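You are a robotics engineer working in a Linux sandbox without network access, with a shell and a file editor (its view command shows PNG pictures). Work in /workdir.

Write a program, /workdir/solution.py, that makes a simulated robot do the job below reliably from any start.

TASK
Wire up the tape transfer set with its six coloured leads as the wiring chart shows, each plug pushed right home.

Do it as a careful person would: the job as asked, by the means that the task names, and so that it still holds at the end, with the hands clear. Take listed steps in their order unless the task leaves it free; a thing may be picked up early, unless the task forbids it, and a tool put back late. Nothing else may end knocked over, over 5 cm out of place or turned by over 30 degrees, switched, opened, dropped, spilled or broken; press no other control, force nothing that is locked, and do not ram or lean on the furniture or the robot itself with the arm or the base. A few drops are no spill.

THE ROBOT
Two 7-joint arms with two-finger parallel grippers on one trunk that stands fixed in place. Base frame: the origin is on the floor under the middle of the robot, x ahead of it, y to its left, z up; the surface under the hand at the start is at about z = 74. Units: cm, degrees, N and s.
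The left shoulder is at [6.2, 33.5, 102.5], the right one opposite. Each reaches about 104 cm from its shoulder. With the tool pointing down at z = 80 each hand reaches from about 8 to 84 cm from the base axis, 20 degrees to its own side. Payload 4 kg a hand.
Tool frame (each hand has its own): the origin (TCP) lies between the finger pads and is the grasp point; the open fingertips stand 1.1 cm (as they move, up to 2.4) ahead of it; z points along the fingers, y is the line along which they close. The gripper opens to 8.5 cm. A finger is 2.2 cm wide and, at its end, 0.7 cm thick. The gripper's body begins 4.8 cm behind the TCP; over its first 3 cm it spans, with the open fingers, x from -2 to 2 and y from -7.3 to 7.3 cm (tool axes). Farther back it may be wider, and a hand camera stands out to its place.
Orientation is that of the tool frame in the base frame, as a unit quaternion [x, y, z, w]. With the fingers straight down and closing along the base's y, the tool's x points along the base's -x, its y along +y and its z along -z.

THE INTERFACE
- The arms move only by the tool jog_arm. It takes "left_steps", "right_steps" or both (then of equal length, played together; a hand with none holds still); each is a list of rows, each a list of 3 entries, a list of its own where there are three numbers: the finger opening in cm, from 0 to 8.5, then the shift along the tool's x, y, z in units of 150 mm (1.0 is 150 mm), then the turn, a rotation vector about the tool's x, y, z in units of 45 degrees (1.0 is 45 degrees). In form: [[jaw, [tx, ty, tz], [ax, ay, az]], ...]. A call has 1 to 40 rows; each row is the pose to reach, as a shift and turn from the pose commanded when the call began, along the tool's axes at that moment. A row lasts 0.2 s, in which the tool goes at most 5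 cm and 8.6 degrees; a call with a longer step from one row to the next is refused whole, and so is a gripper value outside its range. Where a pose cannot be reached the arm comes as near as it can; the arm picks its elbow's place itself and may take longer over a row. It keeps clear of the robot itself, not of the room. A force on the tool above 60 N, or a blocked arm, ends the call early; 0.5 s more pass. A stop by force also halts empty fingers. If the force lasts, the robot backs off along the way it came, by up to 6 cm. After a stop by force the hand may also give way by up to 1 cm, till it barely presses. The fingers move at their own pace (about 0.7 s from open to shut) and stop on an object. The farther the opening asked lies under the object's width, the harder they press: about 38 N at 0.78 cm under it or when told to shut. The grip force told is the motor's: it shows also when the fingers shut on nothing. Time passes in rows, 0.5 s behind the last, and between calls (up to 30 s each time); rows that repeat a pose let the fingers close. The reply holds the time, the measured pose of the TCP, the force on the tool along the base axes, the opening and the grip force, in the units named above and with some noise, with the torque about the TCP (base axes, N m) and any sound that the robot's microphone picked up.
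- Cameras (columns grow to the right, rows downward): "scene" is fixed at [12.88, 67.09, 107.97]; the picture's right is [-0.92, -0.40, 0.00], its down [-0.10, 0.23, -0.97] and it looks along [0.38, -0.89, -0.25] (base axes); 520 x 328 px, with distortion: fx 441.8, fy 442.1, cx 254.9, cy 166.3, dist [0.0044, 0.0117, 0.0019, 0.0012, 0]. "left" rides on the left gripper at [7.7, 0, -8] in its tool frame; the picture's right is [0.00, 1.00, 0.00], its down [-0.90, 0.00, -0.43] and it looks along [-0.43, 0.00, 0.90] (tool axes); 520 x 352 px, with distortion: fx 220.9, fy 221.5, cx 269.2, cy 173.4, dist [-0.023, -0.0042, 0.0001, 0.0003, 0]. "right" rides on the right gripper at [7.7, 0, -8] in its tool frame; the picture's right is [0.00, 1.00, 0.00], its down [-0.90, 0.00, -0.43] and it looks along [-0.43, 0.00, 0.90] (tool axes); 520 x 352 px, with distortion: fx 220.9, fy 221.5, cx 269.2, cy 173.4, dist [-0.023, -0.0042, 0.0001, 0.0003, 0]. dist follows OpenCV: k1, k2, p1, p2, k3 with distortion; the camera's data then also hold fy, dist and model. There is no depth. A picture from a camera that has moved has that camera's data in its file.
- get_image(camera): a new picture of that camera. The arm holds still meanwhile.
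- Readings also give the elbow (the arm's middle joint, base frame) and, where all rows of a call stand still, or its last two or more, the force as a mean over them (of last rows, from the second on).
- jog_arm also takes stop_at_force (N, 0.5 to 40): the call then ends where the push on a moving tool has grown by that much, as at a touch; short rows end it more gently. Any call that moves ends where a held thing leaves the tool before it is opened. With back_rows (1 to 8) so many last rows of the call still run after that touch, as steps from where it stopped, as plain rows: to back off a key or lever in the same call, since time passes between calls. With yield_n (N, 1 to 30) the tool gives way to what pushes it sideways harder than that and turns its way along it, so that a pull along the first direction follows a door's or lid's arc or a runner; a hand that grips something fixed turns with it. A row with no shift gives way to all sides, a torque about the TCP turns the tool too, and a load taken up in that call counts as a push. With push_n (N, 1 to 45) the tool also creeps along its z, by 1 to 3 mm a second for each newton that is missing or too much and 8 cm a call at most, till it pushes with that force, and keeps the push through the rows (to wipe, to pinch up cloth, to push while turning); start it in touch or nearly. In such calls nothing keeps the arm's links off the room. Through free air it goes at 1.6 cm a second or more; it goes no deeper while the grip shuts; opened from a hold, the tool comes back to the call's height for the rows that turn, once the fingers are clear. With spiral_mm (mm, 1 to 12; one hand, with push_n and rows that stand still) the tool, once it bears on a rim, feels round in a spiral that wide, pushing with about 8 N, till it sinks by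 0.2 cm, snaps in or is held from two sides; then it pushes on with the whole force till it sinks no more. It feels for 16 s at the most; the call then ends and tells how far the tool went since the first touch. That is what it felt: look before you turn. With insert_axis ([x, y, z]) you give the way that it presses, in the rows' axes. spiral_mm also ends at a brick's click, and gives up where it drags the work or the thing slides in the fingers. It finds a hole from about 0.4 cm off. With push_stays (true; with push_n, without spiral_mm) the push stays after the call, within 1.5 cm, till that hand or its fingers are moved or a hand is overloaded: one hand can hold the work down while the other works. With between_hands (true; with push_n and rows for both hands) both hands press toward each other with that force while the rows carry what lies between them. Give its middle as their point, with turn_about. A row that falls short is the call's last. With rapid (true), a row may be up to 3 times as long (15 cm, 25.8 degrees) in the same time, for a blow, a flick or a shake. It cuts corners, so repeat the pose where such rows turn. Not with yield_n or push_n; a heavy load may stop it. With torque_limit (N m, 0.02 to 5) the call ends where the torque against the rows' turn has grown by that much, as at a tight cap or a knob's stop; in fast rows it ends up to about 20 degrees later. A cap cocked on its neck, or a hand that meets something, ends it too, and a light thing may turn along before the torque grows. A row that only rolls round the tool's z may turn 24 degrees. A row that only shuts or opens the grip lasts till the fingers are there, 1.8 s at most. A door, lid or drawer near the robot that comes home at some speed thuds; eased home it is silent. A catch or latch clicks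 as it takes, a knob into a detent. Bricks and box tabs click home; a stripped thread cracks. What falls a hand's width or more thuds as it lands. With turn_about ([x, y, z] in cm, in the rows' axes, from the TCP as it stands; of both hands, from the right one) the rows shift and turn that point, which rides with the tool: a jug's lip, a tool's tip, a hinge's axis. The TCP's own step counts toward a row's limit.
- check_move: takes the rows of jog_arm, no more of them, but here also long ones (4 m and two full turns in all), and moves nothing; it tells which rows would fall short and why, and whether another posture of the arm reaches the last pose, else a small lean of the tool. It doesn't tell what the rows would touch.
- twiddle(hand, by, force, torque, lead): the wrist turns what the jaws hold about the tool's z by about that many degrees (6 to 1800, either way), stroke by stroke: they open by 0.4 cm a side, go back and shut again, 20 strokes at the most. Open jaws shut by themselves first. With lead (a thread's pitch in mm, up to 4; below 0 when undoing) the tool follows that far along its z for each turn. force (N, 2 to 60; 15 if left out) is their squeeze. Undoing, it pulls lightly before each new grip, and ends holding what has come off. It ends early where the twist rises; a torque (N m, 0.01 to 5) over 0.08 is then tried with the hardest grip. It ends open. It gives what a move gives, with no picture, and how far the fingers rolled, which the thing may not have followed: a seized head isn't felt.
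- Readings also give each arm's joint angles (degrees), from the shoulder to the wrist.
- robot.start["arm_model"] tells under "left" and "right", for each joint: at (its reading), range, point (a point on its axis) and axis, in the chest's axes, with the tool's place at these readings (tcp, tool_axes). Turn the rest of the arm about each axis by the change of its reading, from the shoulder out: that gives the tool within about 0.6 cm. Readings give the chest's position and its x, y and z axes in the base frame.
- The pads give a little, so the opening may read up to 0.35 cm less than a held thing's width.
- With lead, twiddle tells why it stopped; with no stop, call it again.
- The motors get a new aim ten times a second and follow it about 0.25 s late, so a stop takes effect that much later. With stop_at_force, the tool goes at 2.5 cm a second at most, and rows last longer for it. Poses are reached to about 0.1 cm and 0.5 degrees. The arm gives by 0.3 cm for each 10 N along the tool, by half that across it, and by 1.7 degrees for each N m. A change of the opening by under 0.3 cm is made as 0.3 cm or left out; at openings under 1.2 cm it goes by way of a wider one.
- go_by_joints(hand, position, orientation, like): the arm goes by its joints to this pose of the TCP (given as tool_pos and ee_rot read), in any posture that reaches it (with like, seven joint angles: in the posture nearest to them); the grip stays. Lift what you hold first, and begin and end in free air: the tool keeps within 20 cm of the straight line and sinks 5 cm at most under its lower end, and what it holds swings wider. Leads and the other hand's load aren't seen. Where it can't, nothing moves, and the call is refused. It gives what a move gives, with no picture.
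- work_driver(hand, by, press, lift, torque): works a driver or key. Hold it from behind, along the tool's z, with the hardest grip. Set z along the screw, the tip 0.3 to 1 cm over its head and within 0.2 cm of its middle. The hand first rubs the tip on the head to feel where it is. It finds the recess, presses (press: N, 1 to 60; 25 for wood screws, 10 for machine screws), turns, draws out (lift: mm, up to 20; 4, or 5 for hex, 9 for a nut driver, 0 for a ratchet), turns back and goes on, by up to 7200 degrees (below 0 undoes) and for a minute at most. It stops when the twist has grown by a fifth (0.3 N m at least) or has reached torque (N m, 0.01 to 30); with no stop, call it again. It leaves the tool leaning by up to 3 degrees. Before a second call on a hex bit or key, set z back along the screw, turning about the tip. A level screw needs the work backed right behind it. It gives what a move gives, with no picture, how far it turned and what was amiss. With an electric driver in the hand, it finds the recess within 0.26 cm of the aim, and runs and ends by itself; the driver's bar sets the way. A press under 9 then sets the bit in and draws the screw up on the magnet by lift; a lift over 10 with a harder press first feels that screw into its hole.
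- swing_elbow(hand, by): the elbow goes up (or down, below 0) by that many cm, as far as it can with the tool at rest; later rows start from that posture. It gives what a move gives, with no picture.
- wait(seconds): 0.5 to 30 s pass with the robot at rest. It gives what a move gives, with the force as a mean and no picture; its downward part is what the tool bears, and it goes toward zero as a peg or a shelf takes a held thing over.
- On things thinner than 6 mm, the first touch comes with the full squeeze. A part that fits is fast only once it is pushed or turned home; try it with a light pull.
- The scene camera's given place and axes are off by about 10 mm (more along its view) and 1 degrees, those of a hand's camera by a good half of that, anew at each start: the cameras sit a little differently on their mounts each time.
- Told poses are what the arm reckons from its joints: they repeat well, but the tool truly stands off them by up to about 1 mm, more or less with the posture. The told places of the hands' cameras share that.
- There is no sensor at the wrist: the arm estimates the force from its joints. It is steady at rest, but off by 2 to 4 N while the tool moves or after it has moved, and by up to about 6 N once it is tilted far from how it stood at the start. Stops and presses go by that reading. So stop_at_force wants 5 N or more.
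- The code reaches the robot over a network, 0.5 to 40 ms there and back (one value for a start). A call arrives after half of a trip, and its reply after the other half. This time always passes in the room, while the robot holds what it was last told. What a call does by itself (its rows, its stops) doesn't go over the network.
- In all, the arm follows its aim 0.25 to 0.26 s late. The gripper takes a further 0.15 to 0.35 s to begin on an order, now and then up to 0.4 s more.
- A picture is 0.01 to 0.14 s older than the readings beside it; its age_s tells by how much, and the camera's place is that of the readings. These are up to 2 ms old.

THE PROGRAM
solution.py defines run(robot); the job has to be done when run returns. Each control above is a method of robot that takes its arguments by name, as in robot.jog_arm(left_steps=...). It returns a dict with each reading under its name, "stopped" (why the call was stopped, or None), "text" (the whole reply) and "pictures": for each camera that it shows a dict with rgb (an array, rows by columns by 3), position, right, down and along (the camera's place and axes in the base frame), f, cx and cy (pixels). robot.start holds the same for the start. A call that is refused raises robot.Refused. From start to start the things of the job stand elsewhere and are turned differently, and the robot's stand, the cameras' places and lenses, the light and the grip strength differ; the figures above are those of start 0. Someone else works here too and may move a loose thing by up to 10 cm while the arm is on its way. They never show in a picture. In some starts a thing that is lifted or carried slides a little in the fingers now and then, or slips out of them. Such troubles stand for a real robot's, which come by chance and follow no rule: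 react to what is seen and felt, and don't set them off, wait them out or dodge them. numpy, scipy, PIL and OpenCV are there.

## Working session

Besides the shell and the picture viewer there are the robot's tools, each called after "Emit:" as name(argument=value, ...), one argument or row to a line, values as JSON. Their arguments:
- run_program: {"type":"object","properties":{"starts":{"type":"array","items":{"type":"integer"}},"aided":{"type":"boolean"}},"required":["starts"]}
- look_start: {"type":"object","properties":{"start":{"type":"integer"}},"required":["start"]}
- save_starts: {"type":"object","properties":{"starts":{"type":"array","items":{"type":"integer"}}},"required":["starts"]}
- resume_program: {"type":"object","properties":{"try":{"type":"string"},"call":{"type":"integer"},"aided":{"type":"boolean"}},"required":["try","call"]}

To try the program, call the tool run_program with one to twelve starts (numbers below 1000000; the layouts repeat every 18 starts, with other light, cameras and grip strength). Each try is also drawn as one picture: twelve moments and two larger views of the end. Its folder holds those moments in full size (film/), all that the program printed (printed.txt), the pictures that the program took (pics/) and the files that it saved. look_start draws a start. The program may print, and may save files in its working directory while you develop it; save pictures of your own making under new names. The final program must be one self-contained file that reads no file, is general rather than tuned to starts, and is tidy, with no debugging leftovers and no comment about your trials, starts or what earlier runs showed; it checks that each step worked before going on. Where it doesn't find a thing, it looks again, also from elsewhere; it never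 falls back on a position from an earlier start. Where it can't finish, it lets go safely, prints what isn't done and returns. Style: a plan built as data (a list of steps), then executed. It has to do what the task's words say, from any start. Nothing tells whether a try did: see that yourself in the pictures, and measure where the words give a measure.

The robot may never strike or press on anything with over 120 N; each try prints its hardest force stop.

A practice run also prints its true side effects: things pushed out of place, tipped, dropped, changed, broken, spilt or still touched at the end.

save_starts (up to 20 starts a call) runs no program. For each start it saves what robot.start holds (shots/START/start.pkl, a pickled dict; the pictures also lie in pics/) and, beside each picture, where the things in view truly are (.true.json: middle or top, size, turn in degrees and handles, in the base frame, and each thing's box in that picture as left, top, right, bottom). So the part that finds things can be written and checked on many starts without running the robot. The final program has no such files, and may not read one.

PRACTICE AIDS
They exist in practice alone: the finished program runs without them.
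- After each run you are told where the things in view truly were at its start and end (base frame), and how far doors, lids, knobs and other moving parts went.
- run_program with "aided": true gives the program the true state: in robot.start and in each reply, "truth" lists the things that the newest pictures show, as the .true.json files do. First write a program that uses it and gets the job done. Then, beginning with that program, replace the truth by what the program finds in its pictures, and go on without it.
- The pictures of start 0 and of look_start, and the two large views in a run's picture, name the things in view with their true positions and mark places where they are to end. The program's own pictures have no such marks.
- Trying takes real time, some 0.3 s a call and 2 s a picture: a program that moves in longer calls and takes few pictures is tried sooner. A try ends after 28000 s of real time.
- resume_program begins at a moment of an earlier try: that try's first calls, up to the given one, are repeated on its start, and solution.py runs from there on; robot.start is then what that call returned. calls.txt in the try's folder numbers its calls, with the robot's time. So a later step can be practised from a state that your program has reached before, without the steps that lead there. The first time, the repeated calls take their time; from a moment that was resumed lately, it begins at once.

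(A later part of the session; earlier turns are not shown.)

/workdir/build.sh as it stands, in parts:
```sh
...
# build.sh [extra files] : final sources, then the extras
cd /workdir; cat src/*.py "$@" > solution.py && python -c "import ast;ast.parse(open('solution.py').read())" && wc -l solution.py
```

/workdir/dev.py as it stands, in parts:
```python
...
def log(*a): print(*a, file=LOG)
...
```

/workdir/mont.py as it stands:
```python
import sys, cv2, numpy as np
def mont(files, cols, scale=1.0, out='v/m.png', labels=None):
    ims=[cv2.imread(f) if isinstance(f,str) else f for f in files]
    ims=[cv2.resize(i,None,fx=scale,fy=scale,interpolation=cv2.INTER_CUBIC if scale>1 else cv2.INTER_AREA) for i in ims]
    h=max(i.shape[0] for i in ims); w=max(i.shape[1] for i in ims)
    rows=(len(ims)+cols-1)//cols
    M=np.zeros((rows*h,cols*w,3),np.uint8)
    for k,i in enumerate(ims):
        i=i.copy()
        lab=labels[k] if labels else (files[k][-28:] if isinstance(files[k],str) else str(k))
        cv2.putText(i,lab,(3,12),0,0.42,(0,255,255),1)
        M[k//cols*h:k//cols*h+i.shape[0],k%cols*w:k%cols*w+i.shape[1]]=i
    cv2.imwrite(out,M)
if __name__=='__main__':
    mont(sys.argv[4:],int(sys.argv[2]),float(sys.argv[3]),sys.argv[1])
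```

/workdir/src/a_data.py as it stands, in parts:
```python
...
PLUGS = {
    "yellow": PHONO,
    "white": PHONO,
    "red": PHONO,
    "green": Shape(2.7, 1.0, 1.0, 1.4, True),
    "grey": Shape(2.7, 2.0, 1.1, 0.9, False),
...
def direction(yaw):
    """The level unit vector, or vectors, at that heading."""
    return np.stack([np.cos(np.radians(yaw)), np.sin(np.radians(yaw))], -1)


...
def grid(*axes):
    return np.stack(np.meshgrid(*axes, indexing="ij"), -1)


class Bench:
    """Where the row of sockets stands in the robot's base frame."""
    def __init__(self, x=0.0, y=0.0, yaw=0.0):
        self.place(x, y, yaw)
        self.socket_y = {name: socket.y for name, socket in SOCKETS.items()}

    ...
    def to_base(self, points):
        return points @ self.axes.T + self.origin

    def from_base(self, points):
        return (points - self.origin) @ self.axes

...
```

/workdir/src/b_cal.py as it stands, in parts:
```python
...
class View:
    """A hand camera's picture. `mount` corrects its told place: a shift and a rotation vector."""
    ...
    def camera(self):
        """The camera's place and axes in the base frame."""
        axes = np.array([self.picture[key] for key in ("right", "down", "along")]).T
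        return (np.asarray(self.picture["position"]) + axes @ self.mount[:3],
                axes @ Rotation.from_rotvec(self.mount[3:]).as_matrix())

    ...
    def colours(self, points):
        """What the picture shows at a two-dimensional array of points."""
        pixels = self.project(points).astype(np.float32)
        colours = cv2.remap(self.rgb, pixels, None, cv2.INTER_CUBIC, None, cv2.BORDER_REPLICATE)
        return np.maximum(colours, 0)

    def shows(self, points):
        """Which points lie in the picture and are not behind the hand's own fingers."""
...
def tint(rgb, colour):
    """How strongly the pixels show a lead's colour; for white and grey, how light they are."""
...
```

```bash
cd /workdir && grep -h -E "FAIL|no truth" runs/012_*/out.txt | cut -c1-220 | head -20; grep -h -E "find_row" runs/012_*/out.txt | cut -c20- | paste - - | head -14; grep -h adjust runs/012_*/out.txt | sed 's/.*->//' | paste - - - | tr '\n' ';'; cat > t0.py <<'EOF'
import sys,glob,pickle,time
exec(''.join(open(f).read() for f in sorted(glob.glob('src/*.py'))))
np.set_printoptions(precision=2,suppress=True,linewidth=200)
from mont import mont
def load(f):
    r=pickle.load(open(f,'rb')); v=View(r['picture'],r['hand'],r['tool'],r['opening'],r['mount']); v.bench=Bench(*r['bench']); v.bench.socket_y=r['socket_y']
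    v.truth=r['truth']; v.file=f; v.name=f.split('/')[-1][9:-4]; v.tag=f.split('start')[-1].replace('/snap','')[:-4]; return v
def views(pat): return [load(f) for f in sorted(glob.glob(pat))]
def bgr(rgb): return np.clip(rgb[...,::-1],0,255).astype(np.uint8).copy()
def true_plugs(v,col):
    return [(v.bench.from_base(np.array(t['centre'])),t['yaw']+90-v.bench.yaw,t.get('tilt')) for t in v.truth or [] if t['name']==col+' plug']
EOF
cat > t2.py <<'EOF'
from t0 import *
ims=[];lab=[]
for v in views('runs/012_*/snap_*close_grey.pkl')+views('runs/012_start[23][039]/snap_*close_white.pkl')+views('runs/012_start2*/snap_*pre_grey.pkl'):
    P=true_plugs(v,v.name.split('_')[1]); e=v.bench.from_base(v.camera()[0])
    if not P: continue
    c,yaw,_=min(P,key=lambda p:np.linalg.norm(p[0]-e)); u=np.r_[direction(yaw),0]; w=np.r_[direction(yaw+90),0]
    g=grid(np.arange(4,-7,-1/18),np.arange(3.5,-3.5,-1/18))
    ims.append(bgr(v.colours(v.bench.to_base(c+g[...,:1]*u+g[...,1:]*w)))); lab.append(v.tag[:9])
mont(ims,12,1,'v/m.png',lab)
EOF
python t2.py
```

```text
    r travel FAIL [-28. -44.  88. -20.   5.   0.] e [ 0.76 -0.56  0.82 -1.   -0.34  0.05] F [0.5 1.3 1.5] w 0.0 q [-36  -6 -54 145  -3  35 143]  t 42.1
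no truth blue
no truth blue
no truth blue
no truth blue
no truth blue
no truth blue
no truth blue
no truth blue
no truth blue
no truth blue
no truth blue
no truth blue
no truth blue
no truth blue
no truth blue
no truth blue
no truth blue
no truth blue
no truth blue
4.74, 50.16, 17.68, 0.00]	4.59, 52.12, 17.48, 0.00]
2.95, 56.27, 18.45, 1.00]	4.39, 57.27, 18.14, 0.00]
0.82, 58.71, 21.93, 10.00]	2.18, 66.03, 23.00, -1.00]
5.01, 66.75, 22.44, 0.00]	2.37, 56.50, 13.68, 0.00]
4.54, 55.73, 12.46, 0.00]	3.85, 51.02, 6.66, 0.00]
4.46, 52.72, 8.39, 0.00]	0.99, 61.32, 18.31, 1.00]
3.46, 62.07, 29.46, -3.00]	0.91, 62.05, -9.72, 19.00]
1.62, 68.15, 43.08, -2.00]	4.16, 66.18, 18.41, 0.00]
1.53, 62.50, 7.48, -2.00]	2.27, 60.21, 7.57, -3.00]
4.69, 61.21, 7.88, 0.00]	4.02, 51.29, 28.10, 0.00]
3.80, 50.93, 27.28, 0.00]	3.47, 56.05, 17.95, 0.00]
4.95, 56.81, 16.80, 0.00]	1.00, 56.29, 27.85, 11.00]
1.77, 66.90, 17.77, 4.00]	4.48, 65.92, 28.01, 0.00]
2.27, 56.13, 23.78, -3.00]	3.55, 56.05, 24.32, 2.00]
 0.06	 0.06	 0.06; 0.12	 0.10	 0.10; 0.14	 0.14	 0.14; 0.12	 0.15	 0.15; 0.11	 0.10	 0.10; 0.11	 0.10	 0.10; 0.16	 0.17	 0.17; 0.08	 0.08	 0.08; 0.10	 0.10	 0.11; 0.09	 0.09	 0.09; 0.11	 0.12	 0.11; 0.10	 0.08	 0.08;
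```

View /workdir/v/m.png

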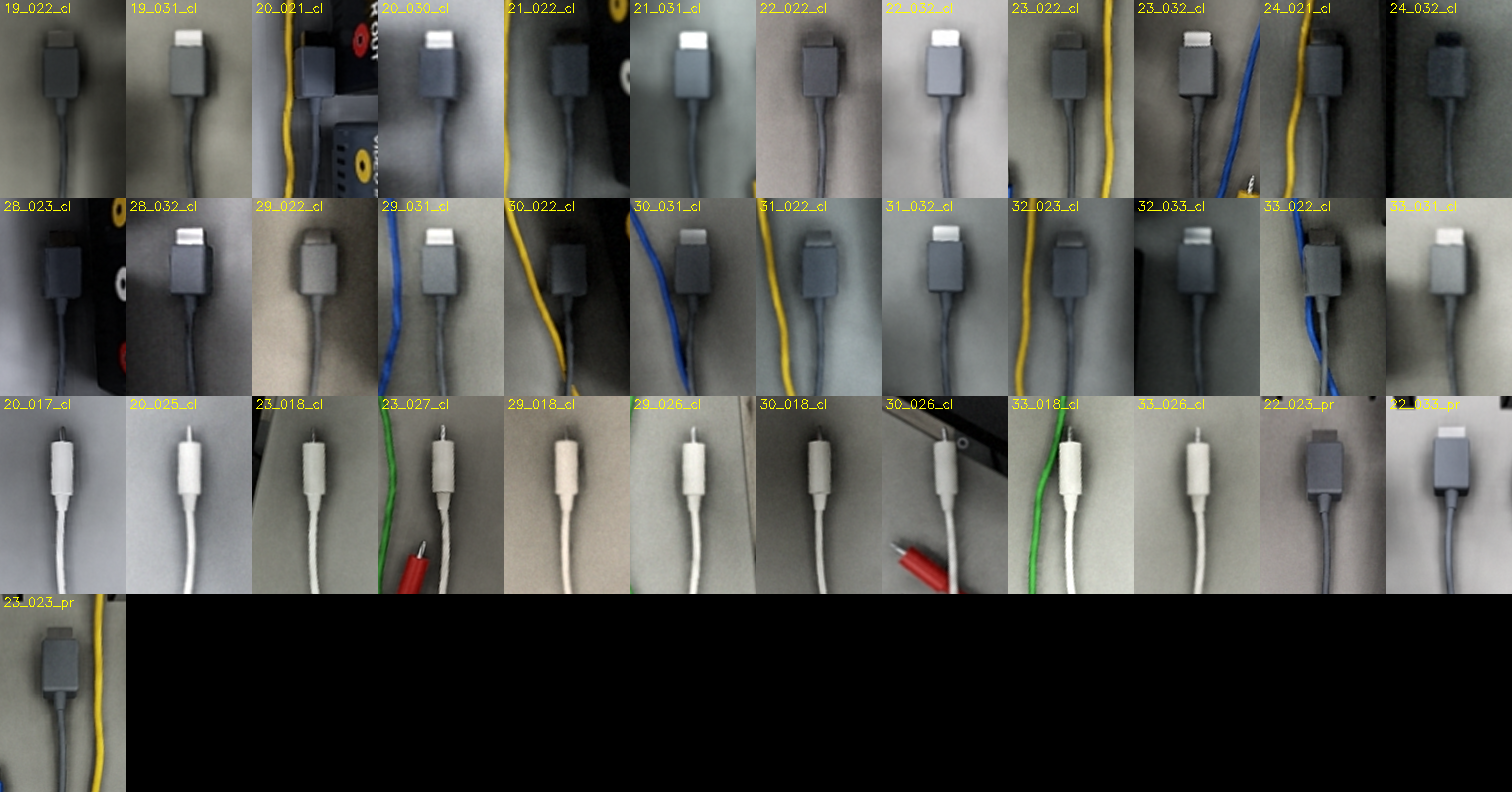

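```bash
cd /workdir && cat > t2.py <<'EOF'
from t0 import *
ims=[];lab=[]
for s in (19,21,24,28,29,32):
  for v in views(f'runs/012_start{s}/snap_*_out.pkl')[:1]:
    P=grid(np.arange(0,-20,-.1),np.arange(18,-55,-.1),[74.4])[:,:,0]
    B=v.bench.to_base(P); rgb=v.colours(B); ok=v.shows(B)
    ims.append(bgr(255*(rgb/255)**.7*(.5+.5*ok[...,None]))); lab.append(v.tag)
    g=cv2.GaussianBlur(rgb,(0,0),1.2)+8
    q=np.log(g[...,2]/g[...,0]); q-=np.median(q[ok])
    ims.append(bgr(np.dstack([100+q*600]*3))); lab.append('')
mont(ims,2,1,'v/m.png',lab)
EOF
python t2.py
```

```text
(no output)
```

View /workdir/v/m.png

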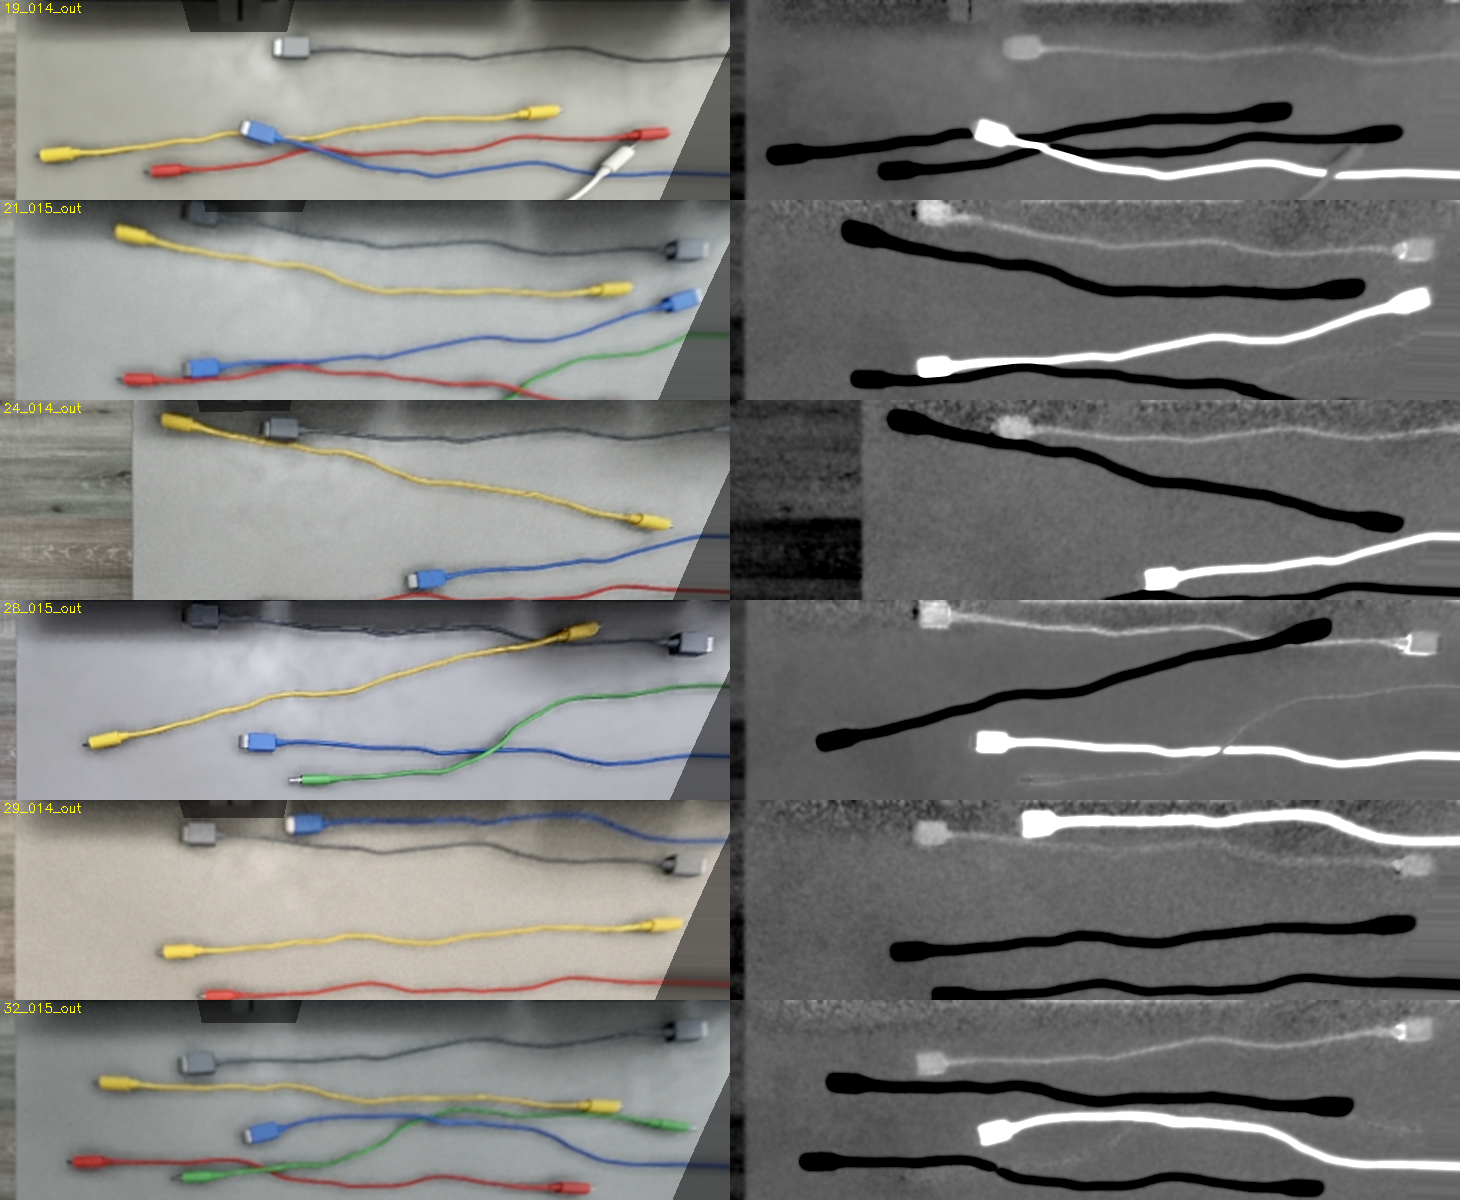

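```bash
cd /workdir && cat > t2.py <<'EOF'
from t0 import *
ims=[];lab=[]
for d in sorted(glob.glob('runs/012_*')):
  v=[v for v in views(d+'/snap_*_out.pkl') if v.hand=='right'][0]
  P=grid(np.arange(6,-40,-.2),np.arange(-15,-105,-.2),[74.2])[:,:,0]
  B=v.bench.to_base(P); rgb=v.colours(B); ok=v.shows(B)
  im=bgr(255*(rgb/255)**.7*(.5+.5*ok[...,None]))
  for y in(-60,-70,-80,-90): cv2.line(im,((-15-y)*5,0),((-15-y)*5,230),(255,0,255),1)
  for x in(0,10,20,30): cv2.line(im,(215,30+x*5),(385,30+x*5),(255,0,255),1)
  ims.append(im); lab.append(v.tag)
mont(ims,3,1,'v/m.png',lab)
import json
print({t['name'] for f in glob.glob('shots/*/pics/*.true.json') for t in json.load(open(f))['things']})
EOF
python t2.py
```

```text
{'white plug', 'yellow plug', 'red lead', 'green plug', 'grey lead', 'white lead', 'grey plug', 'yellow lead', 'blue lead', 'blue plug', 'red plug', 'green lead'}
```

View /workdir/v/m.png

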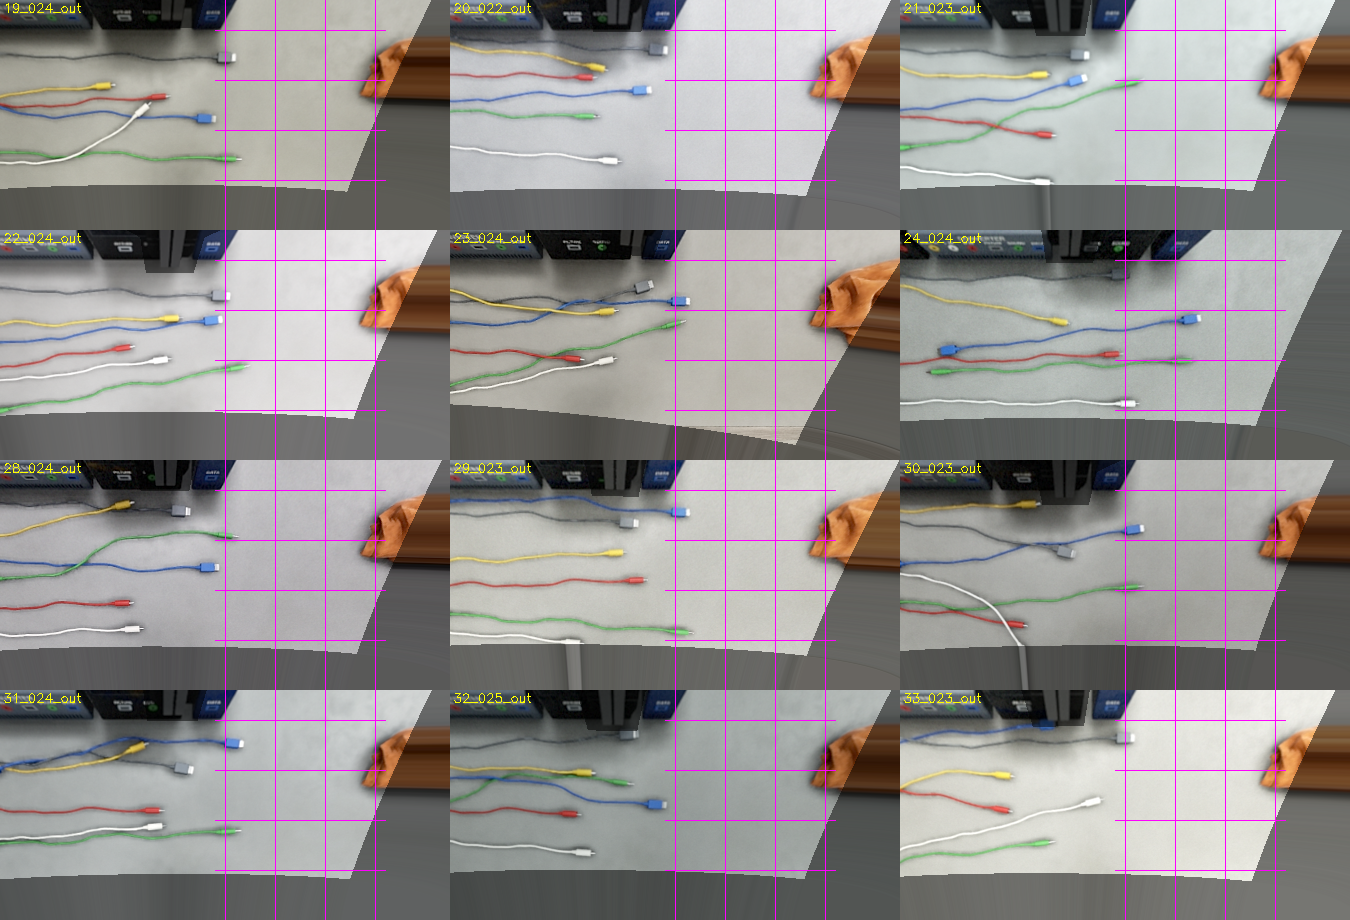

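```bash
cd /workdir && cat > t2.py <<'EOF'
from t0 import *
S={c:[] for c in PLUGS}
for v in views('runs/012_*/snap_*_[oc][ul]*.pkl'):
    if 'start24' in v.file: continue
    P=v.bench.to_base(grid(np.arange(-30,-1,.5),np.arange(-80,15,.5),[74.5])[:,:,0]); ok=v.shows(P); rgb=v.colours(P)[ok]+8
    wb=np.median(rgb/rgb.mean(-1,keepdims=True),0)
    for col in PLUGS:
        for c,yaw,_ in true_plugs(v,col):
            B=v.bench.to_base(c+grid([-.15,0,.15],[-.5,0,.5],[0])[:,:,0])
            if not v.shows(B).all() or np.linalg.norm((B[1,1]-v.camera()[0])[:2])>30: continue
            q=(v.colours(B).mean((0,1))+8)/wb
            R=v.bench.to_base(c+grid(np.arange(-2.5,2.6,.25),np.arange(-2.5,2.6,.25),[0])[:,:,0]); bg=np.median(v.colours(R).mean(-1))+8
            S[col].append([tint(q,k)/q.mean() for k in('yellow','red','green','blue')]+[np.log(q[2]/q[0]),np.log(q[1]/np.sqrt(q[0]*q[2])),q.mean()/bg])
for c in S:
    a=np.array(S[c]); print(c,len(a)); print(np.percentile(a,[0,5,50,100],0))
EOF
python t2.py
```

```text
yellow 120
[[ 0.52 -0.78 -0.36 -1.35 -1.96  0.38  0.91]
 [ 0.63 -0.74 -0.32 -1.19 -1.58  0.4   0.99]
 [ 0.77 -0.62 -0.19 -1.02 -1.29  0.49  1.27]
 [ 0.93 -0.45  0.01 -0.73 -0.87  0.72  3.17]]
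white 84
[[-0.23 -0.11 -0.05 -0.05 -0.05 -0.03  1.26]
 [-0.19 -0.08 -0.04 -0.05 -0.05 -0.02  1.32]
 [-0.15 -0.01 -0.02 -0.    0.   -0.01  1.69]
 [-0.1   0.03  0.    0.05  0.05  0.01  2.24]]
red 109
[[-1.62  0.93 -1.72 -1.76 -1.69 -0.75  0.53]
 [-1.52  1.07 -1.62 -1.65 -1.56 -0.71  0.66]
 [-1.22  1.31 -1.33 -1.35 -1.25 -0.59  0.74]
 [-0.82  1.68 -0.95 -0.97 -0.89 -0.41  1.08]]
green 105
[[-1.21 -1.91  0.56 -0.95 -0.01  0.53  0.52]
 [-1.1  -1.68  0.6  -0.83  0.01  0.57  0.71]
 [-0.95 -1.41  0.7  -0.7   0.02  0.65  0.8 ]
 [-0.81 -1.14  0.95 -0.56  0.05  0.88  0.97]]
grey 108
[[-0.44 -0.36 -0.14  0.05  0.09 -0.03  0.81]
 [-0.42 -0.33 -0.13  0.06  0.1  -0.03  0.9 ]
 [-0.33 -0.22 -0.09  0.09  0.14 -0.02  1.03]
 [-0.27 -0.14 -0.05  0.14  0.22 -0.    1.72]]
blue 6
[[-2.06 -2.43 -0.98  0.64  0.98 -0.05  0.89]
 [-2.06 -2.43 -0.98  0.67  1.03 -0.05  0.9 ]
 [-1.87 -2.13 -0.84  0.84  1.41  0.02  0.98]
 [-1.41 -1.6  -0.64  0.98  1.63  0.06  1.08]]
```

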